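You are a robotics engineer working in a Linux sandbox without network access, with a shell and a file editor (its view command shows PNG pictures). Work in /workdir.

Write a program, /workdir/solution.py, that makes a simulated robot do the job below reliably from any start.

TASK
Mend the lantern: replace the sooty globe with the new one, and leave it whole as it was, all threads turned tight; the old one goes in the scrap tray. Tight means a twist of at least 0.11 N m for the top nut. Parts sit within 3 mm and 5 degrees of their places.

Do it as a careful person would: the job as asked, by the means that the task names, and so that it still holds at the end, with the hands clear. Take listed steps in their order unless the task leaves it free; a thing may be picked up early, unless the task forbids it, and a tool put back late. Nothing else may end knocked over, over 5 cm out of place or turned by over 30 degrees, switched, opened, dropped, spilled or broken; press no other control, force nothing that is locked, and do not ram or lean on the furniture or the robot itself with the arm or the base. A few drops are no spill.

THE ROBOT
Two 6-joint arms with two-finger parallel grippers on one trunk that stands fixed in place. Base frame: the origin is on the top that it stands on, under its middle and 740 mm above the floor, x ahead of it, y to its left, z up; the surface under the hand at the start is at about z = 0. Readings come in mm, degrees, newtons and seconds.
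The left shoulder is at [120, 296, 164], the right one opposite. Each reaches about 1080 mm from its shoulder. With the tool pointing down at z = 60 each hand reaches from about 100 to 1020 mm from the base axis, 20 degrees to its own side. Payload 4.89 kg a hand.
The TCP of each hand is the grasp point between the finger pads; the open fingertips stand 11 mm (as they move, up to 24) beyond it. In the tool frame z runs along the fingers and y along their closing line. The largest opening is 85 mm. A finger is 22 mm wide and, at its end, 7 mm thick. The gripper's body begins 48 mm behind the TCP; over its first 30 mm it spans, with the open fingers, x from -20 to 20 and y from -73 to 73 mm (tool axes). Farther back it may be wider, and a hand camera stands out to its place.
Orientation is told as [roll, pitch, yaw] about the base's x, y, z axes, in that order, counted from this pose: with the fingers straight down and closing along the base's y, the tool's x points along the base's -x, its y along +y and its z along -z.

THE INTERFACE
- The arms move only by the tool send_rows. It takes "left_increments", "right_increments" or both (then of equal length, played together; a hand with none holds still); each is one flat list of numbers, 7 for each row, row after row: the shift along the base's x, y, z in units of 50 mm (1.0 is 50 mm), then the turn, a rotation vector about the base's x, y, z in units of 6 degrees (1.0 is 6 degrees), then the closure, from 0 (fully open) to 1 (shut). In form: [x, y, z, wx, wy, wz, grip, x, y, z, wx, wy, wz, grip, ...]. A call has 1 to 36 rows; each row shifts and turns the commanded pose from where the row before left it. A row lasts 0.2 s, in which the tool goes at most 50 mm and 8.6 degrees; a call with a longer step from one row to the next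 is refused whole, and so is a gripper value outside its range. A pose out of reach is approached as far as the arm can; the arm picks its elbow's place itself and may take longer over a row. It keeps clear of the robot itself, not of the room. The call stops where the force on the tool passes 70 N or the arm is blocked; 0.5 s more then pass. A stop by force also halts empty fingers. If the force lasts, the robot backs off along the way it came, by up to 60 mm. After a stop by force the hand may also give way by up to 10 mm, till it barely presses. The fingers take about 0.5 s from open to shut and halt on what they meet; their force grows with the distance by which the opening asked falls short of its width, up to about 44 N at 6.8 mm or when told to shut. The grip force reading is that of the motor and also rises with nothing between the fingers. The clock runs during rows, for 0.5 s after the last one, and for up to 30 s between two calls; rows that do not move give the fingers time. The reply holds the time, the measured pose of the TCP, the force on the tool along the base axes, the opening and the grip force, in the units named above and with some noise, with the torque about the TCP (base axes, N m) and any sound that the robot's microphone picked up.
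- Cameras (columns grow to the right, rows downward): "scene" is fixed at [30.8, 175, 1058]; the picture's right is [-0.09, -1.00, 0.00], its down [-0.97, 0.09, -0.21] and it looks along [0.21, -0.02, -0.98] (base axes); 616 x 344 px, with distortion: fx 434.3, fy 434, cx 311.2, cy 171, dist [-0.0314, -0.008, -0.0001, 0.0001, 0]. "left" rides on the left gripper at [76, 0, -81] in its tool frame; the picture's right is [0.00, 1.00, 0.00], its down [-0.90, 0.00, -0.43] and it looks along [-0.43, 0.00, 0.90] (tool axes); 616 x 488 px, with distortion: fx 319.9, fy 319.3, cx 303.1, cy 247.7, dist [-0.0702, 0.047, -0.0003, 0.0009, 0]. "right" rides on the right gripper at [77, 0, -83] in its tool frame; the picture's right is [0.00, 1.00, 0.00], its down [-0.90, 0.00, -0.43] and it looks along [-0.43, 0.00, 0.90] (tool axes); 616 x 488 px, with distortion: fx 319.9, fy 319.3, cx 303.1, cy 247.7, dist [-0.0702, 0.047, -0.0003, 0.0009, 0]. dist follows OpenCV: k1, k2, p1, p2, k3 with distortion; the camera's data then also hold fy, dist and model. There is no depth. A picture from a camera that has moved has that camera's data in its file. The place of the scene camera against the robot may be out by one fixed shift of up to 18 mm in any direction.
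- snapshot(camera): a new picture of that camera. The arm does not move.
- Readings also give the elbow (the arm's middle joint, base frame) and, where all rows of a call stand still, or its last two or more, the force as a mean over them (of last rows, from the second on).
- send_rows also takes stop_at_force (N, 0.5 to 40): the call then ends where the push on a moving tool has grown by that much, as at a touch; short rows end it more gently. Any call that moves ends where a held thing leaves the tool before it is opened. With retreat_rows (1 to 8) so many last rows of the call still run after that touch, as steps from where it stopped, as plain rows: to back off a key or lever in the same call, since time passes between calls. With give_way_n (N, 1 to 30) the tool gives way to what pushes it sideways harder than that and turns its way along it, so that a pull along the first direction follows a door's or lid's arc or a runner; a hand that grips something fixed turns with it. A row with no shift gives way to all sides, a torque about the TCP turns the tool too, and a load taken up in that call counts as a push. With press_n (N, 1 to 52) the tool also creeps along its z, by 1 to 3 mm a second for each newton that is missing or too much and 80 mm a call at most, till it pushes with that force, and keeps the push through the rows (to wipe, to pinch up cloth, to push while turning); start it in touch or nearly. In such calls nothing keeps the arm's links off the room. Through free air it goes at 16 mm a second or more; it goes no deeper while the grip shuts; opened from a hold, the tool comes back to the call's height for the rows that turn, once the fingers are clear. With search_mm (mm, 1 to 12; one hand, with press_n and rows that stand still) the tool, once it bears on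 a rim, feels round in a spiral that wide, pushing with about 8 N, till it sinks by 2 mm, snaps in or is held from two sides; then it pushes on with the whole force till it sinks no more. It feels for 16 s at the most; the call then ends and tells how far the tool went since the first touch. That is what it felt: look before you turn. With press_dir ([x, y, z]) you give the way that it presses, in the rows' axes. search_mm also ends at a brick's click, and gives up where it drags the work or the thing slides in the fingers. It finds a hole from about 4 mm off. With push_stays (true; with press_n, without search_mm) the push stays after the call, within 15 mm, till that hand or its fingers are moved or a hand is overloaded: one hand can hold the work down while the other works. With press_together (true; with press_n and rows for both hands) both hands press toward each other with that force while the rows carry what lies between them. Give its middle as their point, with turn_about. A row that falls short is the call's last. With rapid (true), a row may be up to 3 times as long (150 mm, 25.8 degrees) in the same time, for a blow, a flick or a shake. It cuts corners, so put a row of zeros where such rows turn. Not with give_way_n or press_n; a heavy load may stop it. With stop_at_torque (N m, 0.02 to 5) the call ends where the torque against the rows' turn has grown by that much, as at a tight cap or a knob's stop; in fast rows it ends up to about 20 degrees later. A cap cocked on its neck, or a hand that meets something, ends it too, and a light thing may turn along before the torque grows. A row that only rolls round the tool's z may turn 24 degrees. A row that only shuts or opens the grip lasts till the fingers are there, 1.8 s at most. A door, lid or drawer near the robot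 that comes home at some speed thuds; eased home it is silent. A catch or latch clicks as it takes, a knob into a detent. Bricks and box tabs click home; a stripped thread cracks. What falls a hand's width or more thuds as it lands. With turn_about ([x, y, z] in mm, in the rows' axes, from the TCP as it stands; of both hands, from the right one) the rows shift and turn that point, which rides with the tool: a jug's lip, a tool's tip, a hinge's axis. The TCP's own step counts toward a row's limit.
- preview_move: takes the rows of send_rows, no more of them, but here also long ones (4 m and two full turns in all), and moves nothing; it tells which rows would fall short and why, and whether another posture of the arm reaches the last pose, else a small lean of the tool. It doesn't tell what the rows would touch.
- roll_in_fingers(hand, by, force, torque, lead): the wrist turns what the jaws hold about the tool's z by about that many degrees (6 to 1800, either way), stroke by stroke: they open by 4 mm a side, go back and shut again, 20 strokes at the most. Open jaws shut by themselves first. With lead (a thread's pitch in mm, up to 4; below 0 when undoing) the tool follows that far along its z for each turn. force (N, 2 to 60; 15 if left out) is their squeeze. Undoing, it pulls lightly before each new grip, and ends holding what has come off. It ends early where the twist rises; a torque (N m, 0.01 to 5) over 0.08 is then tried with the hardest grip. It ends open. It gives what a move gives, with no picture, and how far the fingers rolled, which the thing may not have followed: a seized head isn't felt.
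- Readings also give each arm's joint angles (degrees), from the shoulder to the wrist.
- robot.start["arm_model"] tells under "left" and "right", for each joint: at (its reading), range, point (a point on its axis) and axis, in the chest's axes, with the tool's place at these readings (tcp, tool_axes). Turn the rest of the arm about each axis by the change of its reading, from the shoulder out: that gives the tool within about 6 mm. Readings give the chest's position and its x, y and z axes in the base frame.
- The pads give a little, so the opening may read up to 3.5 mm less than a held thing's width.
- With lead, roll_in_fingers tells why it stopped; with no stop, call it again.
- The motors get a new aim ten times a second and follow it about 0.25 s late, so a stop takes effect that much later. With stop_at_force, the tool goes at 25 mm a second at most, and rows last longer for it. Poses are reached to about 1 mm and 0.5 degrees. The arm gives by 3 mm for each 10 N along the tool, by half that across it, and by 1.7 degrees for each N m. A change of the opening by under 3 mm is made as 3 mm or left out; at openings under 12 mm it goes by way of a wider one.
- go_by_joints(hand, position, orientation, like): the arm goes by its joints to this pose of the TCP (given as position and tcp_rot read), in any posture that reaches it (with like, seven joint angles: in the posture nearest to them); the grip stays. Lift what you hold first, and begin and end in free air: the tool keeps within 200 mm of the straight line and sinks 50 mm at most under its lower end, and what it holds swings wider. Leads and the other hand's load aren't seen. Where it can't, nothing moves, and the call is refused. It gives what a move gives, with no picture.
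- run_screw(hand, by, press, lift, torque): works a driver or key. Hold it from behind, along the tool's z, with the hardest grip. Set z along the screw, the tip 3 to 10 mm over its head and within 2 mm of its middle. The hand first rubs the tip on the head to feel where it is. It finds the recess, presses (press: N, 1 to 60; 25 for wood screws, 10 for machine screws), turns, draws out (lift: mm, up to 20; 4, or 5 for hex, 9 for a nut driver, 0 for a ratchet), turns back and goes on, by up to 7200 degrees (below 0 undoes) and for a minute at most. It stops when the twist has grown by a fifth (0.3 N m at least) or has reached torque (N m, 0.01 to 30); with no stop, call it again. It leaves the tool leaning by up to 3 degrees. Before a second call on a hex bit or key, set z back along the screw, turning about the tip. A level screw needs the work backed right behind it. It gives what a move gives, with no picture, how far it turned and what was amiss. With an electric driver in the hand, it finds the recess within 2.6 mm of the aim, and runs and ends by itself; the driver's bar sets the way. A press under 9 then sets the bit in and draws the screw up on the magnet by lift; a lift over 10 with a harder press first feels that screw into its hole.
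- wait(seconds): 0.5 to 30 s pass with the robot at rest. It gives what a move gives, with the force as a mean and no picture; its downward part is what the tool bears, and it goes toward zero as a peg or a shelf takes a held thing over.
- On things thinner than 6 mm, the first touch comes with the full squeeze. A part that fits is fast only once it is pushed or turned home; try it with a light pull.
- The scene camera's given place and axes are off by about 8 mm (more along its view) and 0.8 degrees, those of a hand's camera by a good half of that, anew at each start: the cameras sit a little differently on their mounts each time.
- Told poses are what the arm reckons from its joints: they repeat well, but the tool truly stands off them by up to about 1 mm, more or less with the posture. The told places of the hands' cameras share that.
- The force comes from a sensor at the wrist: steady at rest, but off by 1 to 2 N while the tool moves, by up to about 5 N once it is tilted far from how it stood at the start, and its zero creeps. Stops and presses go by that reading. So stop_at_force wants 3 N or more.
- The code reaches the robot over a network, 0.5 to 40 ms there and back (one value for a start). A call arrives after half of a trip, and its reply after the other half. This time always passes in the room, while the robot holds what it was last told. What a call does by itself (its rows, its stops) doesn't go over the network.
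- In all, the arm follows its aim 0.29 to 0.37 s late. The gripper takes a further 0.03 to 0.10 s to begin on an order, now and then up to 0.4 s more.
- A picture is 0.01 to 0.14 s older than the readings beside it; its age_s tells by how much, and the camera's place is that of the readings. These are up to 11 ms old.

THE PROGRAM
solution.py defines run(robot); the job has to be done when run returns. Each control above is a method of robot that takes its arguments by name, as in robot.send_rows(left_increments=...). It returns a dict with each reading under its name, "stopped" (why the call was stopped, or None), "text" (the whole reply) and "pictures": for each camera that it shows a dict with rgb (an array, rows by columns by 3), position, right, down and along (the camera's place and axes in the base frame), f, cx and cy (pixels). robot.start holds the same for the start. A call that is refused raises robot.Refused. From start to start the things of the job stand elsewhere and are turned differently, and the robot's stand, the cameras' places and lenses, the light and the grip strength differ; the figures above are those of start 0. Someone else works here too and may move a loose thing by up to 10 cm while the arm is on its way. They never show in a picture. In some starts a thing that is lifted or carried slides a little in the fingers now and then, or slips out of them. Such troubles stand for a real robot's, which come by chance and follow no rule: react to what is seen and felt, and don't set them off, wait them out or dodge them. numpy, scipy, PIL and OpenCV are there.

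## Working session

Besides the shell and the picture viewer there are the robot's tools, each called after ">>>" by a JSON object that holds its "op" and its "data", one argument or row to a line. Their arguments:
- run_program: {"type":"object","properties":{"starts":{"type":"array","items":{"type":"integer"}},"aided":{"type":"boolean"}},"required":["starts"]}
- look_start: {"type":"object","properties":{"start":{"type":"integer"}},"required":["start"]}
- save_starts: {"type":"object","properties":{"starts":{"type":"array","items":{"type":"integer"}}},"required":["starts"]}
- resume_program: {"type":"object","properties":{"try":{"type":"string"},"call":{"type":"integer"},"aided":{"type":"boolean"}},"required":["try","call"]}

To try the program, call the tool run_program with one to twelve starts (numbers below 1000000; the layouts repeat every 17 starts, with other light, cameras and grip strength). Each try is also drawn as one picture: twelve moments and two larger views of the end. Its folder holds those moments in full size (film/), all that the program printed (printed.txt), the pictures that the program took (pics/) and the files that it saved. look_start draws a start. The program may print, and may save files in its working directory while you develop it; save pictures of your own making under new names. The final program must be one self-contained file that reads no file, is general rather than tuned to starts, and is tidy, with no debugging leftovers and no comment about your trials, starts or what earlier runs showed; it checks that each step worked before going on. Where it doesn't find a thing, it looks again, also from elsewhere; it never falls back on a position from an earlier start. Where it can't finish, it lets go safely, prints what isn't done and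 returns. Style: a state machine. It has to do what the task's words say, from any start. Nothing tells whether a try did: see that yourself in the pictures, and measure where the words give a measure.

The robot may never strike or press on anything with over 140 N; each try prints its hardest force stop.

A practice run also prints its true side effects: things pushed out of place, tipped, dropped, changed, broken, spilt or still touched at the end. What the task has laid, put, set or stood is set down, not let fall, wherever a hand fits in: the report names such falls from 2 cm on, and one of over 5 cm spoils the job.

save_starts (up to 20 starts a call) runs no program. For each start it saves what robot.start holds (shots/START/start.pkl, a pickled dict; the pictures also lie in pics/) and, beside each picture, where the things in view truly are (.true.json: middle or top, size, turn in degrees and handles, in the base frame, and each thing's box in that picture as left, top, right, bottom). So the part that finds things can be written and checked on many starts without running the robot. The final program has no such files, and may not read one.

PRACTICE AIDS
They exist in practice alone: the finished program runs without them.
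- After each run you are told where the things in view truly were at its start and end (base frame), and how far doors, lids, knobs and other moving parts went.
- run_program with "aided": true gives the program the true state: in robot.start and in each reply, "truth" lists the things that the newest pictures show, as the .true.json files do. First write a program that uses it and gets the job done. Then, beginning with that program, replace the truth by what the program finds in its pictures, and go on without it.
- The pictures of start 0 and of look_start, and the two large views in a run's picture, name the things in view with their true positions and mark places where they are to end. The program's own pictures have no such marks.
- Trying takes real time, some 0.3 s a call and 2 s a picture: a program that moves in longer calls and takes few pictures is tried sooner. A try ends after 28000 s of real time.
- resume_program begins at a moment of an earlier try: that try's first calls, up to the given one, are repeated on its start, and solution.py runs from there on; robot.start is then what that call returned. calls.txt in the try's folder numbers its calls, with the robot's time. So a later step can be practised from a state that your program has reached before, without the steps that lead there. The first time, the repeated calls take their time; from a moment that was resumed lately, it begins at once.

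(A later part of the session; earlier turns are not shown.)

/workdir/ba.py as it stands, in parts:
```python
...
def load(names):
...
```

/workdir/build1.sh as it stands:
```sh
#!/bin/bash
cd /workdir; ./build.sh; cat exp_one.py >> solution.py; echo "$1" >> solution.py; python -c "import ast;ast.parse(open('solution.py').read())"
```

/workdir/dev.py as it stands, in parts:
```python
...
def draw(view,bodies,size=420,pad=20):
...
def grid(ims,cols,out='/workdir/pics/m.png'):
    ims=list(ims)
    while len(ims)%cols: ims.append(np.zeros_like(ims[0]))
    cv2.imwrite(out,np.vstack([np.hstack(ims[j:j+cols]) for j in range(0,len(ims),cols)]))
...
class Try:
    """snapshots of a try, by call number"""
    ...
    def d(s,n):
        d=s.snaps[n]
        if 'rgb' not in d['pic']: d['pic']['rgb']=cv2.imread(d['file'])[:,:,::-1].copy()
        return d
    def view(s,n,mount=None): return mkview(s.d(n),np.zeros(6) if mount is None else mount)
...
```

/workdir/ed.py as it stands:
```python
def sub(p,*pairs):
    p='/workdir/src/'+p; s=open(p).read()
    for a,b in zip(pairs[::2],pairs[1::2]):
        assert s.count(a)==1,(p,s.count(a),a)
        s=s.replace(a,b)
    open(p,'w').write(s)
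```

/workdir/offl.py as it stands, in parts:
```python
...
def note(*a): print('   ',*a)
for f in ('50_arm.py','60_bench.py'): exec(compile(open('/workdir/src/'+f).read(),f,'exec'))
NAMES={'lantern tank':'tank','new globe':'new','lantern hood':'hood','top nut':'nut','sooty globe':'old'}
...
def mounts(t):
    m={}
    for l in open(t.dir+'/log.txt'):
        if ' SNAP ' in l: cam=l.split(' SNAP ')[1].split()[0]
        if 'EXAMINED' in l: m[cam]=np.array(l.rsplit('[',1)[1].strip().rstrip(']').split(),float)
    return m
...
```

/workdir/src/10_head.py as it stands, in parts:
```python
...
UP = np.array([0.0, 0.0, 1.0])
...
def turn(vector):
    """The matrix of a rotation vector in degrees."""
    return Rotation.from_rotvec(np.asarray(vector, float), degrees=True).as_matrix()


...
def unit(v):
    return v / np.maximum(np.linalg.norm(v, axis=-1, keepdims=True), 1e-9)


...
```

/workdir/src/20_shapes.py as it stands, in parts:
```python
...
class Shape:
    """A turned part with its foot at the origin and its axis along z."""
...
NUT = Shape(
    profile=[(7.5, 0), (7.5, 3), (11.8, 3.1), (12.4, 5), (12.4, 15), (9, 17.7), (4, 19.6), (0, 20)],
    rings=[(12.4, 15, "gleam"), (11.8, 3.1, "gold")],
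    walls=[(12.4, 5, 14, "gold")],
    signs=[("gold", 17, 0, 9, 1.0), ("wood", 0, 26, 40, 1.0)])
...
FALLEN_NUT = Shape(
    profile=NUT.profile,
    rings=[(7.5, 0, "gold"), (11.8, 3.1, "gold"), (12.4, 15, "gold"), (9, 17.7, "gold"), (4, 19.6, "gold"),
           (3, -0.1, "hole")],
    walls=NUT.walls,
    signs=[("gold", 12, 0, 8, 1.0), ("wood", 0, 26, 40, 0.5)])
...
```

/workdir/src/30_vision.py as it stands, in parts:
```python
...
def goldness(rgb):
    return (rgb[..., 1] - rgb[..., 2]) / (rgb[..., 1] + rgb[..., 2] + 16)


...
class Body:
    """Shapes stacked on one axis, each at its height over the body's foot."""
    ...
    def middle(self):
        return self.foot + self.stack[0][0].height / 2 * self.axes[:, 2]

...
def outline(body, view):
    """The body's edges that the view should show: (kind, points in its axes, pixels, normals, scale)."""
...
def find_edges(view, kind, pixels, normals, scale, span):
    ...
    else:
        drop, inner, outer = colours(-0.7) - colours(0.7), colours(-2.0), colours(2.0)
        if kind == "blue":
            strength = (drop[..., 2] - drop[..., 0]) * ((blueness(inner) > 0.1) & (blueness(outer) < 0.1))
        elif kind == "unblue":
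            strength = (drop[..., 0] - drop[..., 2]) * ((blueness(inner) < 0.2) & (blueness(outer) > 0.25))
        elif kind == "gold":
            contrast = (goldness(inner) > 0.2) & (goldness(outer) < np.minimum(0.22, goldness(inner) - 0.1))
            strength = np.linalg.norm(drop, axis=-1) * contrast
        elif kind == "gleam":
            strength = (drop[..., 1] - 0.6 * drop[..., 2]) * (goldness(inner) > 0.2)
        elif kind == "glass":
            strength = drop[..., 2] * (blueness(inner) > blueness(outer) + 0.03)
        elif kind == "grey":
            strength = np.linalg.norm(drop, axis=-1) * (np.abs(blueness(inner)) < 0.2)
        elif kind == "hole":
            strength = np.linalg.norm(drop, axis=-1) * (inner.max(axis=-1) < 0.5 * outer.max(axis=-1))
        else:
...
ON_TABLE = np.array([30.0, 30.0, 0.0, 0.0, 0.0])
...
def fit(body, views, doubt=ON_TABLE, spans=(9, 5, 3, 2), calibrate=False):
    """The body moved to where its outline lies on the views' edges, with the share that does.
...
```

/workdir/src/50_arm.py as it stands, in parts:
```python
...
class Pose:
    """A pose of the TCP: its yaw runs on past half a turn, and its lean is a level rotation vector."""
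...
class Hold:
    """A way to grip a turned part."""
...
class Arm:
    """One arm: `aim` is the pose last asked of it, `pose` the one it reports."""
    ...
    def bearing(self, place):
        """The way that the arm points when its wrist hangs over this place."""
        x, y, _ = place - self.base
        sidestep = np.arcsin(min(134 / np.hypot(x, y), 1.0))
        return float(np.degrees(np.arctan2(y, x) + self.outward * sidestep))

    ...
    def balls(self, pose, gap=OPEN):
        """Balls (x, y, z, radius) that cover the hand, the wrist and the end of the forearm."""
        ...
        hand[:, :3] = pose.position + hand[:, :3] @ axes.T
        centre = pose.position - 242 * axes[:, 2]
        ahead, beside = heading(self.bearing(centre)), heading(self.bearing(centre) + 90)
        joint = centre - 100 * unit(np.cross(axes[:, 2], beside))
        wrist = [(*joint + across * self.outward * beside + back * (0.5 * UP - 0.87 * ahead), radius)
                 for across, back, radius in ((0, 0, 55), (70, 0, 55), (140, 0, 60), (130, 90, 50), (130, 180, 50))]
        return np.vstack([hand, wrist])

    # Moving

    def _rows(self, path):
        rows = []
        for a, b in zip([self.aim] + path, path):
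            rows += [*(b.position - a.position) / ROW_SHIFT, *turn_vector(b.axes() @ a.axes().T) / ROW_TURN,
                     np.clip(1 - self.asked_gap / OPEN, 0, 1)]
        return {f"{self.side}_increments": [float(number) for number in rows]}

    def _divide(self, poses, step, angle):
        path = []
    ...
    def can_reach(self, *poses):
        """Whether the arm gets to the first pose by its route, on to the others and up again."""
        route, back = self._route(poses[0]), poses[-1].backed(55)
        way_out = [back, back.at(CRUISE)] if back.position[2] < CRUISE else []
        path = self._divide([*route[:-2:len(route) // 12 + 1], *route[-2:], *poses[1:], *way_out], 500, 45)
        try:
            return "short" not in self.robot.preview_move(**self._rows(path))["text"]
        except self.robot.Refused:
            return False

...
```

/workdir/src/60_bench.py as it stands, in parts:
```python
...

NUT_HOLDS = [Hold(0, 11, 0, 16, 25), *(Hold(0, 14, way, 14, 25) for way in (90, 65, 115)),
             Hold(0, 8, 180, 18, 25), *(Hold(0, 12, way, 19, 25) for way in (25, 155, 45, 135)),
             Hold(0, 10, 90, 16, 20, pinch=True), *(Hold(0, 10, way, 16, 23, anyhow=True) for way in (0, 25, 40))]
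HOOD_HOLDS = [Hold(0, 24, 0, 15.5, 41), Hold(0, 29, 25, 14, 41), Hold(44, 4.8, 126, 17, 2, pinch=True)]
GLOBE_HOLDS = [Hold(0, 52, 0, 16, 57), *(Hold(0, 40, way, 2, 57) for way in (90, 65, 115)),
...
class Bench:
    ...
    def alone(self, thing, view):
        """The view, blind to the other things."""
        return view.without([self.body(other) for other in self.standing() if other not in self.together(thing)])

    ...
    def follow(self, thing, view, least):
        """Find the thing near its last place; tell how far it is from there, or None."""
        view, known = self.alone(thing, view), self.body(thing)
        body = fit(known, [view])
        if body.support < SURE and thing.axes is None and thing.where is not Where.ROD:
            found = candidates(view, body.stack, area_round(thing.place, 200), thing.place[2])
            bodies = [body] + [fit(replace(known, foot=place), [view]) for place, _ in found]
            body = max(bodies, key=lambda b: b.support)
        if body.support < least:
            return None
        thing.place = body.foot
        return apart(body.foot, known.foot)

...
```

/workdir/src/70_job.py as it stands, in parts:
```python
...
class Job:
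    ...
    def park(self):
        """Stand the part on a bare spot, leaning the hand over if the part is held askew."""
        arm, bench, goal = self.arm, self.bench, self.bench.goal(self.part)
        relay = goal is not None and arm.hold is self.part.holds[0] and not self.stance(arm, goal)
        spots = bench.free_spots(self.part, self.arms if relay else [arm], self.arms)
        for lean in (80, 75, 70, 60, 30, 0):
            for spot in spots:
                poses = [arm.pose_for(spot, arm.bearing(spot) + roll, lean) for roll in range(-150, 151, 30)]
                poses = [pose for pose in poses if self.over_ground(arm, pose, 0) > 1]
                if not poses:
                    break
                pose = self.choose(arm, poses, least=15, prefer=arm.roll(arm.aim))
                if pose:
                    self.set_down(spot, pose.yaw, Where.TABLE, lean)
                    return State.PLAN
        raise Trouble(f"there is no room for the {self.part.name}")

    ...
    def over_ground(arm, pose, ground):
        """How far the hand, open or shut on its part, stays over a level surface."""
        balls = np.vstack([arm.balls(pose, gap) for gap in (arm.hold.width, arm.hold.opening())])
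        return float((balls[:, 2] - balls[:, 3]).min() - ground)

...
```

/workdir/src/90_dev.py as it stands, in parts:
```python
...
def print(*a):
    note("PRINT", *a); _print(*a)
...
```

View /workdir/pics/m.png

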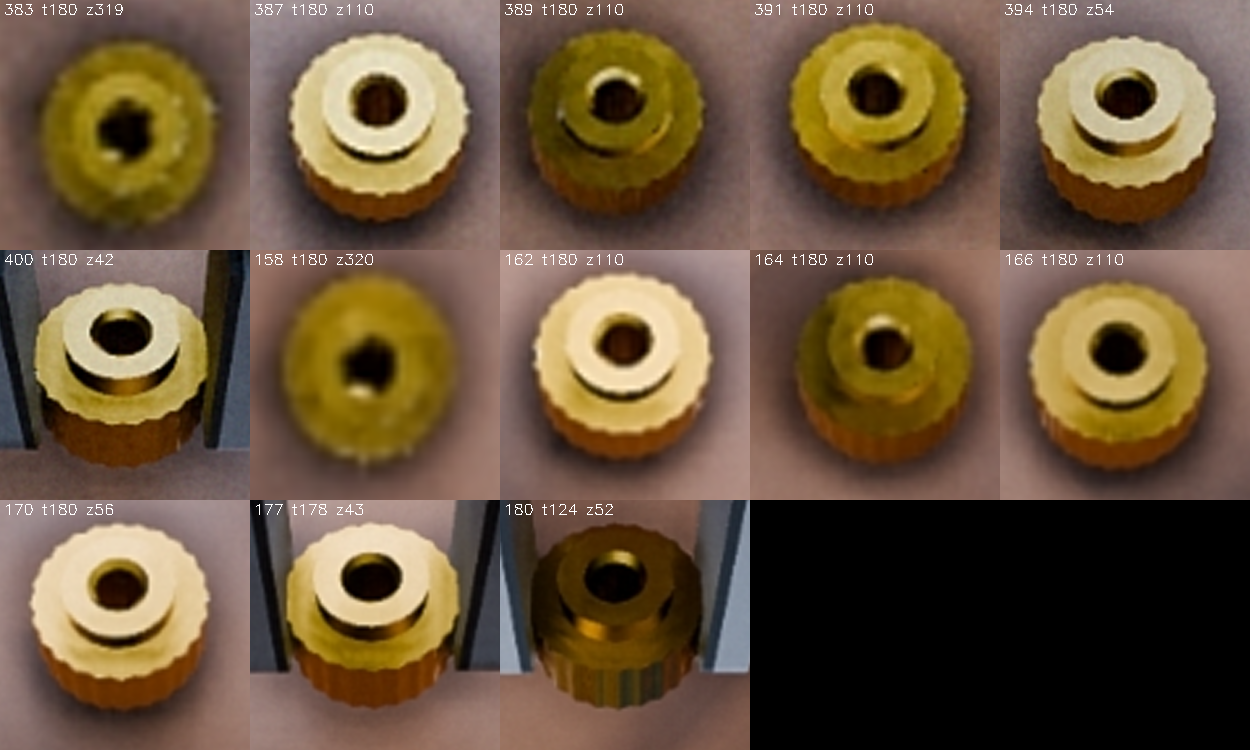

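```bash
cd /workdir && cat > /tmp/v.py <<'EOF'
import sys; sys.path.insert(0,'/workdir')
from offl import *
ims=[]
for run,ns in (('022_start13',(387,389,394,400,432,434,439,445)),('022_start5',(162,170,177,180))):
    t=Try(run); m=mounts(t)['left']
    for n in ns:
        if n not in t.snaps: print('no',n); continue
        x=[x for x in t.d(n)['truth'] if x['name']=='top nut'][0]
        v=t.view(n,m); c=np.array(x['centre'],float)
        if x['tilt']>170: ax=turn([0,180,0])
        elif x['tilt']>100: ax=turn([-119.7,21.5,0]); ax=turn(unit(np.array([-119.7,21.5,0]))*124)
        else: ax=turn([88.1,18.1,0])
        b=Body([(FALLEN_NUT,0)],c-10*ax[:,2],ax)
        b=fit(b,[v],np.array([2,2,0.01,0.01,0.01]),(9,5,3,2))
        print(n,b.middle()-c,b.support); ims.append(draw(v,[b],310,8))
grid(ims,4)
EOF
python /tmp/v.py
```

```text
387 [-0.88 -0.02  0.  ] 0.23684210526315788
389 [-1.54  0.39  0.  ] 0.8181818181818182
394 [-1.5  -0.09 -0.  ] 0.5194805194805194
400 [-0.69  0.47 -0.  ] 0.4117647058823529
no 432
no 434
439 [-1.46  0.17  0.  ] 0.8955223880597015
445 [-1.26  0.49  0.  ] 0.6944444444444444
162 [1.23 0.3  0.  ] 0.4605263157894737
170 [ 1.09 -0.04 -0.  ] 0.44155844155844154
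177 [ 1.24 -0.46 -0.  ] 0.32075471698113206
180 [ 1.01 -1.2  -0.  ] 0.5789473684210527
```

View /workdir/pics/m.png

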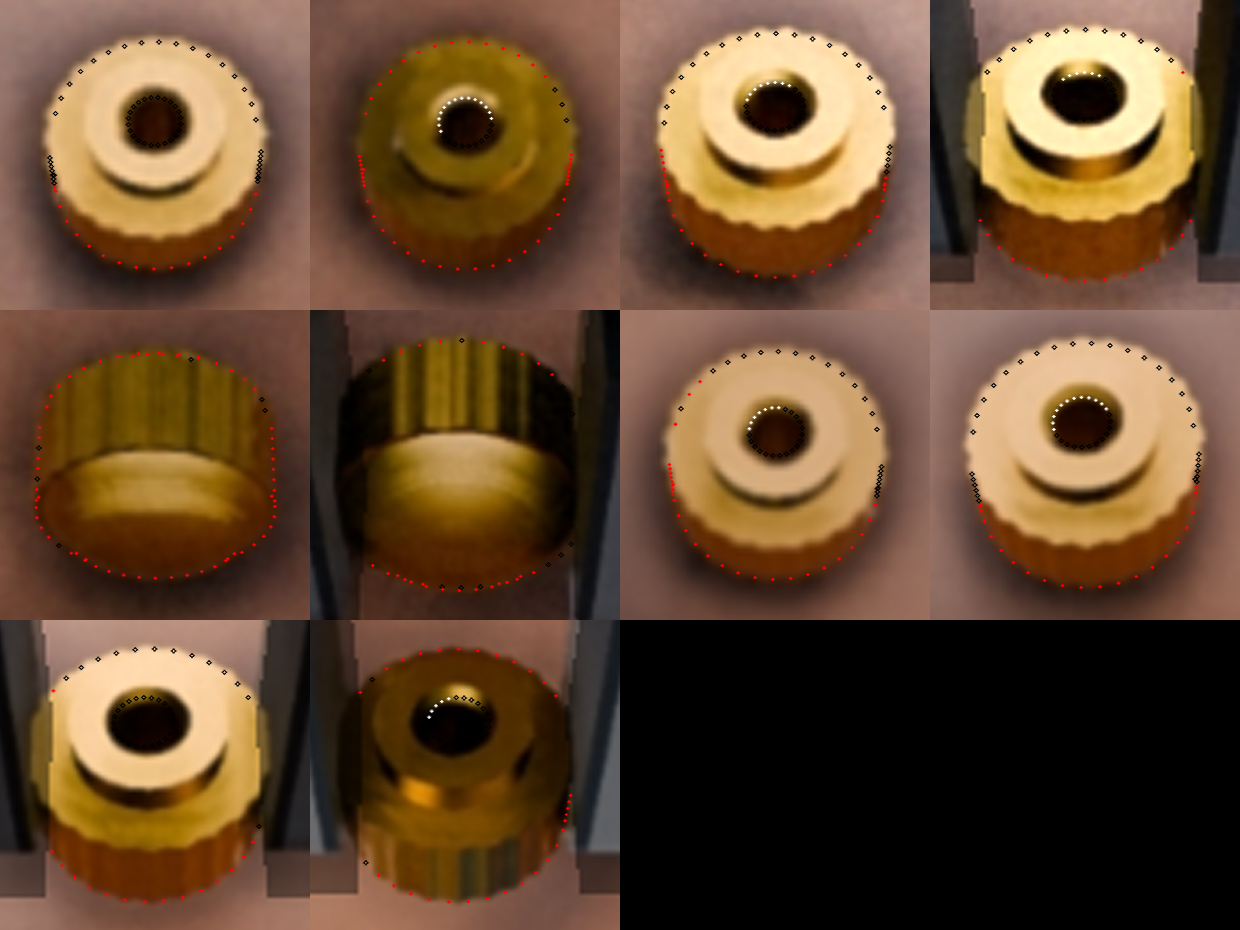

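```bash
cd /workdir && cat > /tmp/e.py <<'EOF'
from ed import sub
sub('30_vision.py',
'''            strength = np.linalg.norm(drop, axis=-1) * contrast
''','''            shine = (goldness(inner) > 0.1) & (inner[..., 1] > np.maximum(1.35 * outer[..., 1], 140))
            strength = np.linalg.norm(drop, axis=-1) * (contrast | shine)
''')
EOF
python /tmp/e.py; cat > /tmp/v.py <<'EOF'
import sys; sys.path.insert(0,'/workdir')
from offl import *
S=[]
for run in ('022_start13','022_start5'):
    t=Try(run); m=mounts(t)['left']
    for n in sorted(t.snaps):
        if t.snaps[n]['cam']!='left' or t.snaps[n]['pos'][2]>150: continue
        x=[x for x in t.snaps[n]['truth'] if x['name']=='top nut']
        if x and x[0]['tilt']>=178: S.append((t.view(n,m),np.array(x[0]['centre'],float)))
S=S[::2]; print(len(S))
for hole in (3,3.3,3.6,3.9):
  for fl in ((11.8,3.1),(12.1,3.3),(12.3,3.6)):
    sh=Shape([(7.5,0),(7.5,fl[1]-.1),fl,(12.4,5)]+NUT.profile[4:],[(7.5,0,'gold'),(*fl,'gold')]+FALLEN_NUT.rings[2:5]+[(hole,-.1,'hole')],NUT.walls)
    r=[fit(Body([(sh,0)],c+10*UP,turn([0,180,0])),[v],ON_TABLE,(9,5,3,2)).support for v,c in S]
    print(hole,fl,np.round([np.mean(r),np.min(r)],2))
EOF
python /tmp/v.py
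```

```text
71
3 (11.8, 3.1) [0.66 0.41]
3 (12.1, 3.3) [0.7  0.42]
3 (12.3, 3.6) [0.72 0.43]
3.3 (11.8, 3.1) [0.64 0.35]
3.3 (12.1, 3.3) [0.68 0.36]
3.3 (12.3, 3.6) [0.71 0.39]
3.6 (11.8, 3.1) [0.71 0.44]
3.6 (12.1, 3.3) [0.76 0.41]
3.6 (12.3, 3.6) [0.78 0.4 ]
3.9 (11.8, 3.1) [0.81 0.54]
3.9 (12.1, 3.3) [0.84 0.58]
3.9 (12.3, 3.6) [0.86 0.57]
```

```bash
cd /workdir && cat > /tmp/e.py <<'EOF'
from ed import sub
sub('20_shapes.py',
'''    rings=[(7.5, 0, "gold"), (11.8, 3.1, "gold"), (12.4, 15, "gold"), (9, 17.7, "gold"), (4, 19.6, "gold"),
           (3, -0.1, "hole")],''',
'''    rings=[(7.5, 0, "gold"), (12.2, 3.4, "gold"), (12.4, 15, "gold"), (9, 17.7, "gold"), (4, 19.6, "gold"),
           (4, -0.1, "hole")],''')
sub('60_bench.py',
'''NUT_HOLDS = [Hold(0, 11, 0, 16, 25), *(Hold(0, 14, way, 14, 25) for way in (90, 65, 115)),
             Hold(0, 8, 180, 18, 25), *(Hold(0, 12, way, 19, 25) for way in (25, 155, 45, 135)),
             Hold(0, 10, 90, 16, 20, pinch=True), *(Hold(0, 10, way, 16, 23, anyhow=True) for way in (0, 25, 40))]
''',
'''NUT_HOLDS = [Hold(0, 11, 0, 16, 25), Hold(0, 12, 25, 18, 25), Hold(0, 13, 65, 18, 25), Hold(0, 12, 45, 20, 25),
             Hold(0, 13, 90, 17, 25), Hold(0, 8, 135, 20, 25), Hold(0, 8, 155, 18, 25), Hold(0, 12, 115, 18, 25),
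             Hold(0, 8, 180, 18, 25), Hold(0, 10, 90, 16, 20, pinch=True),
             *(Hold(0, 10, way, 16, 23, anyhow=True) for way in (0, 25, 40))]
''')
sub('70_job.py',
'''        for lean in (80, 75, 70, 60, 30, 0):''','''        for lean in (80, 75, 70, 60, 50, 40, 0):''',
'''if self.over_ground(arm, pose, 0) > 1]''','''if self.over_ground(arm, pose, 0) > -1]''')
sub('50_arm.py',
'''    # Moving

    def _rows(self, path):''',
'''    def crowds_other_arm(self, pose):
        """Whether the hand comes near the other one, which waits at the mirror image of this one's home."""
        own, other = self.balls(pose), self.balls(self.home) * [1, -1, 1, 1]
        gaps = np.linalg.norm(own[:, None, :3] - other[:, :3], axis=-1) - own[:, 3:] - other[:, 3]
        return gaps.min() < 30

    # Moving

    def _rows(self, path):''',
'''        try:
            return "short" not in''','''        if any(self.crowds_other_arm(pose) for pose in path):
            return False
        try:
            return "short" not in''')
EOF
python /tmp/e.py; ./build1.sh 'SEED, NAME, COUNT, KINDS = 1, "top nut", 3, ["lantern","high","high"]'; python - <<'EOF'
import sys; sys.path.insert(0,'/workdir')
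exec(open('/workdir/solution.py').read().split('# ---- development')[0])
import pickle
class R: start=pickle.load(open('/workdir/shots/0/start.pkl','rb'))
a=Arm(R,'left',None)
for z in (245,320,400):
  for x in (200,300,400,500):
    print(z,x,[min(y for y in range(-440,0,10) if not a.crowds_other_arm(Pose(np.array([x,y,z],float),a.bearing(np.array([x,y,0]))+roll)) and all(not a.crowds_other_arm(Pose(np.array([x,yy,z],float),a.bearing(np.array([x,yy,0]))+roll)) for yy in range(y,0,10))) for roll in (-150,-90,0,90,150)])
EOF
```

```text
1809 solution.py
245 200 [-370, -370, -370, -370, -370]
245 300 [-310, -310, -310, -310, -310]
245 400 [-280, -280, -280, -280, -280]
245 500 [-380, -380, -380, -380, -380]
320 200 [-310, -310, -310, -310, -310]
320 300 [-270, -270, -270, -270, -270]
320 400 [-280, -290, -290, -270, -240]
320 500 [-400, -400, -400, -300, -400]
400 200 [-270, -270, -270, -270, -270]
400 300 [-250, -250, -250, -250, -250]
400 400 [-260, -290, -280, -270, -240]
400 500 [-380, -360, -360, -310, -380]
```

>>> {"op": "run_program", "data": {
  "starts": [2,5,13,7],
  "aided": true
}}

```text
start 2: the program ran to its end; ended at 546 s after 346 calls; force stops 0; side effects: none; picture: runs/023_start2/film.png
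truly, at the start (base frame, mm): lantern tank middle [299.0, -58.0, 97.0], turned -126.0 degrees; new globe middle [228.0, -249.0, 35.0], turned 33.0 degrees; lantern hood middle [299.0, -58.0, 165.0], turned -126.0 degrees; top nut middle [299.0, -58.0, 194.0], turned -126.0 degrees; sooty globe middle [299.0, -58.0, 119.0], turned -126.0 degrees; scrap tray top [230.0, 200.0, 4.0], turned -90.0 degrees; lantern leaflet middle [629.0, 155.0, 133.0], turned -89.0 degrees
truly, at the end (base frame, mm): lantern tank middle [299.0, -57.0, 97.0], turned -125.0 degrees; new globe middle [228.0, -249.0, 35.0], turned 33.0 degrees; lantern hood middle [299.0, -57.0, 165.0], turned -121.0 degrees; top nut middle [430.0, 59.0, 10.0], turned 89.0 degrees; sooty globe middle [299.0, -57.0, 119.0], turned -121.0 degrees
DROP top nut high [410. 125. 123.] 5
plan: the part has slipped out of the left hand
FETCHED
DROP top nut high [410. 185. 207.] 26
plan: the part has slipped out of the left hand
FETCHED
DROP top nut lantern [310. -48. 235.] 0
plan: the part has slipped out of the left hand
FETCHED
Not done: the sooty globe is not in its place; the new globe is not in its place; the top nut is not in its place; the top nut is not known to be tight.
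347 calls 782 s

start 5: the program ran to its end; ended at 602 s after 399 calls; force stops 0; side effects: lantern nut on the floor; picture: runs/023_start5/film.png
truly, at the start (base frame, mm): lantern tank middle [337.0, 168.0, 97.0], turned -169.0 degrees; new globe middle [164.0, 102.0, 35.0], turned -106.0 degrees; lantern hood middle [337.0, 168.0, 165.0], turned -169.0 degrees; top nut middle [337.0, 168.0, 194.0], turned -169.0 degrees; sooty globe middle [337.0, 168.0, 119.0], turned -169.0 degrees; scrap tray top [445.0, 403.0, 4.0], turned -135.0 degrees; scrap tray middle [445.0, 403.0, 13.0], turned -135.0 degrees
truly, at the end (base frame, mm): lantern tank middle [339.0, 168.0, 97.0], turned -158.0 degrees; new globe middle [164.0, 102.0, 35.0], turned -106.0 degrees; lantern hood middle [339.0, 168.0, 165.0], turned -158.0 degrees; sooty globe middle [339.0, 168.0, 119.0], turned -158.0 degrees; scrap tray top [445.0, 403.0, 4.0], turned -135.0 degrees; scrap tray middle [445.0, 403.0, 13.0], turned -135.0 degrees
DROP top nut lantern [328. 161. 235.] 0
plan: the part has slipped out of the left hand
seek: the top nut is nowhere to be seen
seek: the top nut is nowhere to be seen
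seek: the top nut is nowhere to be seen
seek: the top nut is nowhere to be seen
seek: the top nut is nowhere to be seen
Not done: the sooty globe is not in its place; the new globe is not in its place; the top nut is not in its place; the top nut is not known to be tight.
400 calls 820 s

start 13: the program ran to its end; ended at 750 s after 483 calls; force stops 0; side effects: lantern nut on the floor; picture: runs/023_start13/film.png
truly, at the start (base frame, mm): lantern tank middle [287.0, 135.0, 97.0], turned -73.0 degrees; new globe middle [49.0, 114.0, 35.0], turned -126.0 degrees; lantern hood middle [287.0, 135.0, 165.0], turned -73.0 degrees; top nut middle [287.0, 135.0, 194.0], turned -73.0 degrees; sooty globe middle [287.0, 135.0, 119.0], turned -73.0 degrees; scrap tray top [445.0, 403.0, 4.0], turned -135.0 degrees; lantern leaflet middle [679.0, 149.0, 133.0], turned -134.0 degrees
truly, at the end (base frame, mm): lantern tank middle [286.0, 136.0, 97.0], turned -72.0 degrees; new globe middle [49.0, 114.0, 35.0], turned -126.0 degrees; lantern hood middle [287.0, 136.0, 165.0], turned -71.0 degrees; sooty globe middle [286.0, 136.0, 119.0], turned -72.0 degrees; scrap tray top [445.0, 403.0, 4.0], turned -135.0 degrees; scrap tray middle [445.0, 403.0, 13.0], turned -135.0 degrees
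DROP top nut high [415. -35. 136.] 29
plan: the part has slipped out of the left hand
FETCHED
DROP top nut lantern [286. 153. 235.] 0
plan: the part has slipped out of the left hand
seek: the top nut is nowhere to be seen
seek: the top nut is nowhere to be seen
seek: the top nut is nowhere to be seen
seek: the top nut is nowhere to be seen
seek: the top nut is nowhere to be seen
Not done: the sooty globe is not in its place; the new globe is not in its place; the top nut is not in its place; the top nut is not known to be tight.
484 calls 1011 s

start 7: the program ran to its end; ended at 776 s after 520 calls; force stops 0; side effects: lantern nut was dropped, not set down; picture: runs/023_start7/film.png
truly, at the start (base frame, mm): lantern tank middle [40.0, 153.0, 97.0], turned -113.0 degrees; new globe middle [251.0, 69.0, 35.0], turned -57.0 degrees; lantern hood middle [40.0, 153.0, 165.0], turned -113.0 degrees; top nut middle [40.0, 153.0, 194.0], turned -113.0 degrees; scrap tray top [375.0, 332.0, 4.0], turned -135.0 degrees; lantern leaflet middle [554.0, 64.0, 133.0], turned -127.0 degrees
truly, at the end (base frame, mm): lantern tank middle [40.0, 152.0, 97.0], turned -113.0 degrees; new globe middle [252.0, 70.0, 35.0], turned -56.0 degrees; lantern hood middle [39.0, 153.0, 165.0], turned -114.0 degrees; top nut middle [249.0, 27.0, 13.0], turned -16.0 degrees; sooty globe middle [39.0, 152.0, 119.0], turned -112.0 degrees; scrap tray middle [375.0, 332.0, 13.0], turned -135.0 degrees
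DROP top nut high [ 295. -150.  144.] 12
plan: the part has slipped out of the left hand
FETCHED
DROP top nut lantern [ 40. 145. 235.] 0
plan: the part has slipped out of the left hand
FETCHED
DROP top nut high [240. -80. 186.] 17
plan: the part has slipped out of the left hand
take: the top nut is not as it was
take: the top nut is not as it was
take: the top nut is not as it was
take: the top nut is not as it was
take: the top nut is not as it was
Not done: the sooty globe is not in its place; the new globe is not in its place; the top nut is not in its place; the top nut is not known to be tight.
521 calls 1032 s
```

```bash
cd /workdir && for s in 2 13 7; do echo == $s; grep "PRINT\|EXAMINED" runs/023_start$s/log.txt | cut -c9-110; done;  grep -n -B9 "not as it was" runs/023_start7/log.txt | sed -n 1,22p | cut -c1-200
```

```text
== 2
EXAMINED lantern Where.TABLE [298.67 -56.68  97.  ] 0.00 [0. 0. 1.] 0.85 [ 2.87  0.58 -8.7  -0.24  0.1
PRINT DROP top nut high [410. 125. 123.] 5
PRINT plan: the part has slipped out of the left hand
EXAMINED top nut Where.TABLE [354.23 192.85  10.  ] 0.00 [0. 0. 1.] 0.84 [ 2.87  0.58 -8.7  -0.24  0.1
PRINT FETCHED
PRINT DROP top nut high [410. 185. 207.] 26
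PRINT plan: the part has slipped out of the left hand
EXAMINED top nut Where.TABLE [424.02 185.81  10.  ] 0.00 [0. 0. 1.] 0.85 [ 2.87  0.58 -8.7  -0.24  0.1
PRINT FETCHED
PRINT DROP top nut lantern [310. -48. 235.] 0
PRINT plan: the part has slipped out of the left hand
EXAMINED top nut Where.TABLE [502.95  47.97  10.  ] 180.00 [ 0.  0. -1.] 0.99 [ 2.87  0.58 -8.7  -0.24
EXAMINED top nut Where.TABLE [421.26  56.66  12.4 ] 90.00 [ 0.06 -1.    0.  ] 0.64 [ 2.87  0.58 -8.7  
EXAMINED top nut Where.TABLE [428.57  60.38  10.  ] 0.00 [0. 0. 1.] 0.83 [ 2.87  0.58 -8.7  -0.24  0.1
PRINT FETCHED
PRINT Not done: the sooty globe is not in its place; the new globe is not in its place; the top nut is
== 13
EXAMINED lantern Where.TABLE [286.56 135.59  97.  ] 0.00 [0. 0. 1.] 0.87 [-1.95 -0.36  0.93 -0.05  0.1
PRINT DROP top nut high [415. -35. 136.] 29
PRINT plan: the part has slipped out of the left hand
EXAMINED top nut Where.TABLE [320.46   9.94  12.4 ] 90.00 [ 0.24 -0.97  0.  ] 0.64 [-1.95 -0.36  0.93 
EXAMINED top nut Where.TABLE [224.2  -23.39  10.  ] 0.00 [0. 0. 1.] 0.80 [-1.95 -0.36  0.93 -0.05  0.1
PRINT FETCHED
PRINT DROP top nut lantern [286. 153. 235.] 0
PRINT plan: the part has slipped out of the left hand
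PRINT seek: the top nut is nowhere to be seen
PRINT seek: the top nut is nowhere to be seen
PRINT seek: the top nut is nowhere to be seen
PRINT seek: the top nut is nowhere to be seen
PRINT seek: the top nut is nowhere to be seen
PRINT Not done: the sooty globe is not in its place; the new globe is not in its place; the top nut is
== 7
EXAMINED lantern Where.TABLE [ 38.51 152.34  97.  ] 0.00 [0. 0. 1.] 0.85 [ 0.96 -2.26 -1.2   0.16  0.3
PRINT DROP top nut high [ 295. -150.  144.] 12
PRINT plan: the part has slipped out of the left hand
EXAMINED top nut Where.TABLE [330.31  -4.6   10.  ] 0.00 [0. 0. 1.] 0.86 [ 0.96 -2.26 -1.2   0.16  0.3
EXAMINED top nut Where.TABLE [183.55 -66.13  10.  ] 0.00 [0. 0. 1.] 0.82 [ 0.96 -2.26 -1.2   0.16  0.3
PRINT FETCHED
PRINT DROP top nut lantern [ 40. 145. 235.] 0
PRINT plan: the part has slipped out of the left hand
EXAMINED top nut Where.TABLE [ 140.1  -203.57   10.  ] 0.00 [0. 0. 1.] 0.79 [2.02 2.05 3.15 0.26 0.14 
EXAMINED top nut Where.TABLE [178.4  -70.15  10.  ] 0.00 [0. 0. 1.] 0.82 [ 0.96 -2.26 -1.2   0.16  0.3
PRINT FETCHED
PRINT DROP top nut high [240. -80. 186.] 17
PRINT plan: the part has slipped out of the left hand
EXAMINED top nut Where.TABLE [247.32  26.96  12.4 ] 90.00 [0.27 0.96 0.  ] 0.69 [ 0.96 -2.26 -1.2   0.
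PRINT take: the top nut is not as it was
EXAMINED top nut Where.TABLE [247.25  26.82  12.94] 89.16 [0.28 0.96 0.01] 0.64 [ 0.96 -2.26 -1.2   0.
PRINT take: the top nut is not as it was
EXAMINED top nut Where.TABLE [247.28  26.75  12.4 ] 90.00 [0.26 0.97 0.  ] 0.72 [ 0.96 -2.26 -1.2   0.
PRINT take: the top nut is not as it was
EXAMINED top nut Where.TABLE [247.36  26.73  12.4 ] 90.00 [0.28 0.96 0.  ] 0.70 [ 0.96 -2.26 -1.2   0.
PRINT take: the top nut is not as it was
EXAMINED top nut Where.TABLE [247.08  26.64  12.4 ] 90.00 [0.26 0.97 0.  ] 0.68 [ 0.96 -2.26 -1.2   0.
PRINT take: the top nut is not as it was
PRINT Not done: the sooty globe is not in its place; the new globe is not in its place; the top nut is
440-347 500.1 take/choose_grasp/grasp_pose/use/travel/rise/move l x8  [245.2, 23.7, 321.1] [-0.1, 0.2, -166.8] F[0.1, -0.1, -0.2] T-0.02 g85.1/0.1 
441-348 506.1 take/choose_grasp/grasp_pose/use/travel/go/move l x27  [369.9, 439.9, 400.4] [-0.1, 0.0, 0.4] F[0.1, -0.4, -0.4] T0.0 g85.1/0.2 
442-      * choose -105.48 [ 0. -0.  0.] room 1.12
443-351 510.6 take/close_in/overlook/travel/go/move l x19  [232.2, -26.5, 320.0] [0.1, -0.1, -105.2] F[0.3, -0.6, -0.3] T0.0 g85.1/0.1 
444-352 take/close_in/overlook/look SNAP left tank[40.0, 152.0, 97.0]y-113t0 new[252.0, 70.0, 35.0]y-56t0 hood[39.0, 153.0, 165.0]y-114t0 nut[249.0, 27.0, 13.0]y-16t90 soo[39.0, 152.0, 119.0]y-112t0
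445-      * fit follow v1 1 12 [244.25  16.85  12.4 ] d [-0.39 -0.47  0.  ] lean [-86.74  24.02] sup 0.60
446-353 513.3 take/close_in/travel/go/move l x10  [247.3, 29.3, 58.3] [0.1, -0.1, -105.1] F[-0.1, -0.2, 0.0] T0.0 g85.1/0.1 
447-354 take/close_in/look SNAP left tank[40.0, 152.0, 97.0]y-113t0 new[252.0, 70.0, 35.0]y-56t0 hood[39.0, 153.0, 165.0]y-114t0 nut[249.0, 27.0, 13.0]y-16t90 tray[375.0, 332.0, 13.0]y-135t0
448-      * fit follow v1 1 12 [244.25  16.85  12.4 ] d [0. 0. 0.] lean [-86.74  24.02] sup 0.00
449:      * PRINT take: the top nut is not as it was
--
495-388 568.7 take/choose_grasp/grasp_pose/use/travel/go/move l x27  [369.3, 440.1, 398.4] [0.0, 0.0, 0.4] F[0.2, -0.6, -0.3] T-0.01 g85.1/0.1 
496-      * choose -106.01 [ 0.8  -0.24  0.  ] room 1.38
497-391 573.1 take/close_in/overlook/travel/go/move l x19  [231.3, -25.8, 317.8] [0.2, 0.3, -105.8] F[0.6, -0.1, -0.3] T-0.01 g85.1/0.1 
498-392 574.2 take/close_in/overlook/travel/go/move l x2  [232.7, -26.4, 320.1] [-0.1, -0.4, -105.8] F[0.3, -0.3, 0.1] T-0.02 g85.1/0.1 
499-393 take/close_in/overlook/look SNAP left tank[40.0, 152.0, 97.0]y-113t0 new[252.0, 70.0, 35.0]y-56t0 hood[39.0, 153.0, 165.0]y-114t0 nut[249.0, 27.0, 13.0]y-16t90 soo[39.0, 152.0, 119.0]y-112t0
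500-      * fit follow v1 1 12 [244.39  16.76  12.8 ] d [-0.11 -0.45  0.  ] lean [-85.7   24.59] sup 0.54
501-394 576.8 take/close_in/travel/go/move l x10  [248.0, 29.3, 59.9] [-0.2, 0.6, -105.9] F[0.3, -0.5, 0.5] T0.01 g85.1/0.1 
502-395 take/close_in/look SNAP left tank[40.0, 152.0, 97.0]y-113t0 new[252.0, 70.0, 35.0]y-56t0 hood[39.0, 153.0, 165.0]y-114t0 nut[249.0, 27.0, 13.0]y-16t90 tray[375.0, 332.0, 13.0]y-135t0
503-      * fit follow v1 1 12 [244.39  16.76  12.8 ] d [0. 0. 0.] lean [-85.7   24.59] sup 0.00
504:      * PRINT take: the top nut is not as it was
--
```

```bash
cd /workdir && cat > /tmp/e.py <<'EOF'
from ed import sub
sub('60_bench.py',
'''        view, known = self.alone(thing, view), self.body(thing)
        body = fit(known, [view])
''','''        view, known = self.alone(thing, view), self.body(thing)
        if sum(len(edge[1]) for edge in outline(known, view)) < 15:   # it is hidden from here
            return 0.0
        body = fit(known, [view])
''')
EOF
python /tmp/e.py; ./build1.sh 'SEED, NAME, COUNT, KINDS = 2, "hood", 3, ["lantern","high","side"]'
```

```text
1811 solution.py
```

>>> {"op": "run_program", "data": {
  "starts": [0,4,11,14],
  "aided": true
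}}

```text
start 0: the program ran to its end; ended at 471 s after 548 calls; force stops 0; side effects: none; picture: runs/024_start0/film.png
truly, at the start (base frame, mm): lantern tank middle [203.0, 116.0, 97.0], turned -94.0 degrees; new globe middle [294.0, -84.0, 35.0], turned -116.0 degrees; lantern hood middle [203.0, 116.0, 165.0], turned -94.0 degrees; top nut middle [203.0, 116.0, 194.0], turned -94.0 degrees; scrap tray top [280.0, 450.0, 4.0], turned -90.0 degrees; lantern leaflet middle [562.0, 295.0, 133.0], turned -74.0 degrees; scrap tray middle [280.0, 450.0, 13.0], turned -90.0 degrees
truly, at the end (base frame, mm): lantern tank middle [204.0, 117.0, 97.0], turned -93.0 degrees; new globe middle [294.0, -84.0, 35.0], turned -116.0 degrees; lantern hood middle [80.0, 282.0, 20.0], turned -1.0 degrees; top nut middle [366.0, 51.0, 10.0], turned 160.0 degrees; sooty globe middle [205.0, 116.0, 119.0], turned -93.0 degrees; scrap tray top [280.0, 450.0, 4.0], turned -90.0 degrees; lantern leaflet middle [562.0, 295.0, 133.0], turned -74.0 degrees; scrap tray middle [280.0, 450.0, 13.0], turned -90.0 degrees
DROP hood side [440. -50. 130.] 0
plan: the part has slipped out of the left hand
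FETCHED
DROP hood lantern [182. 155. 248.] 0
plan: the part has slipped out of the left hand
take: no hand can get at the hood
take: no hand can get at the hood
take: no hand can get at the hood
take: no hand can get at the hood
take: no hand can get at the hood
Not done: the sooty globe is not in its place; the new globe is not in its place; the hood is not in its place; the top nut is not in its place; the top nut is not known to be tight.
549 calls 823 s

start 4: the program ran to its end; ended at 591 s after 376 calls; force stops 0; side effects: none; picture: runs/024_start4/film.png
truly, at the start (base frame, mm): lantern tank middle [223.0, 199.0, 97.0], turned -165.0 degrees; new globe middle [141.0, 48.0, 35.0], turned 125.0 degrees; lantern hood middle [223.0, 199.0, 165.0], turned -165.0 degrees; top nut middle [223.0, 199.0, 194.0], turned -165.0 degrees; sooty globe middle [223.0, 199.0, 119.0], turned -165.0 degrees; scrap tray top [445.0, 403.0, 4.0], turned -135.0 degrees; lantern leaflet middle [623.0, 162.0, 133.0], turned -117.0 degrees
truly, at the end (base frame, mm): lantern tank middle [222.0, 198.0, 97.0], turned -163.0 degrees; new globe middle [141.0, 48.0, 35.0], turned 125.0 degrees; lantern hood middle [320.0, 56.0, 20.0], turned -74.0 degrees; top nut middle [395.0, 175.0, 10.0], turned -32.0 degrees; sooty globe middle [222.0, 197.0, 119.0], turned -148.0 degrees; scrap tray top [447.0, 405.0, 4.0], turned -134.0 degrees; scrap tray middle [447.0, 405.0, 13.0], turned -134.0 degrees
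DROP hood side [250. -50. 130.] 0
plan: the part has slipped out of the left hand
FETCHED
DROP hood lantern [274. 225. 248.] 0
plan: the part has slipped out of the left hand
take: the hood is not as it was
FETCHED
DROP hood high [250. -50. 110.] 20
plan: the part has slipped out of the left hand
FETCHED
Not done: the sooty globe is not in its place; the new globe is not in its place; the hood is not in its place; the top nut is not in its place; the top nut is not known to be tight.
377 calls 917 s

start 11: the program ran to its end; ended at 599 s after 417 calls; force stops 0; side effects: none; picture: runs/024_start11/film.png
truly, at the start (base frame, mm): lantern tank middle [273.0, 1.0, 97.0], turned -154.0 degrees; new globe middle [102.0, 90.0, 35.0], turned 52.0 degrees; lantern hood middle [273.0, 1.0, 165.0], turned -154.0 degrees; top nut middle [273.0, 1.0, 194.0], turned -154.0 degrees; scrap tray top [375.0, 332.0, 4.0], turned -135.0 degrees; lantern leaflet middle [650.0, 211.0, 133.0], turned -149.0 degrees
truly, at the end (base frame, mm): 
DROP hood high [435. -45. 155.] 9
plan: the part has slipped out of the left hand
FETCHED
DROP hood side [475. -80. 130.] 75
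plan: the part has slipped out of the right hand
park: the right hand was stopped on its way
take: no hand can get at the hood
take: no hand can get at the hood
take: no hand can get at the hood
take: no hand can get at the hood
Not done: the sooty globe is not in its place; the new globe is not in its place; the hood is not in its place; the top nut is not in its place; the top nut is not known to be tight.
418 calls 926 s

start 14: the program ran to its end; ended at 693 s after 459 calls; force stops 0; side effects: lantern hood was dropped, not set down; picture: runs/024_start14/film.png
truly, at the start (base frame, mm): lantern tank middle [207.0, 47.0, 97.0], turned -109.0 degrees; new globe middle [295.0, -127.0, 35.0], turned 3.0 degrees; lantern hood middle [207.0, 47.0, 165.0], turned -109.0 degrees; top nut middle [207.0, 47.0, 194.0], turned -109.0 degrees; scrap tray top [280.0, 350.0, 4.0], turned -90.0 degrees; lantern leaflet middle [562.0, 404.0, 133.0], turned -91.0 degrees
truly, at the end (base frame, mm): lantern tank middle [207.0, 46.0, 97.0], turned -109.0 degrees; new globe middle [323.0, -150.0, 35.0], turned 8.0 degrees; lantern hood middle [431.0, -50.0, 20.0], turned 169.0 degrees; top nut middle [381.0, 65.0, 10.0], turned 133.0 degrees; sooty globe middle [207.0, 47.0, 119.0], turned -107.0 degrees; lantern leaflet middle [562.0, 404.0, 133.0], turned -91.0 degrees; scrap tray middle [280.0, 350.0, 13.0], turned -90.0 degrees
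DROP hood lantern [159.  32. 248.] 0
plan: the part has slipped out of the left hand
FETCHED
DROP hood lantern [206.  10. 248.] 0
plan: the part has slipped out of the right hand
FETCHED
DROP hood high [ 145. -100.  222.] 6
plan: the part has slipped out of the left hand
FETCHED
Not done: the sooty globe is not in its place; the new globe is not in its place; the hood is not in its place; the top nut is not in its place; the top nut is not known to be tight.
460 calls 1080 s
```

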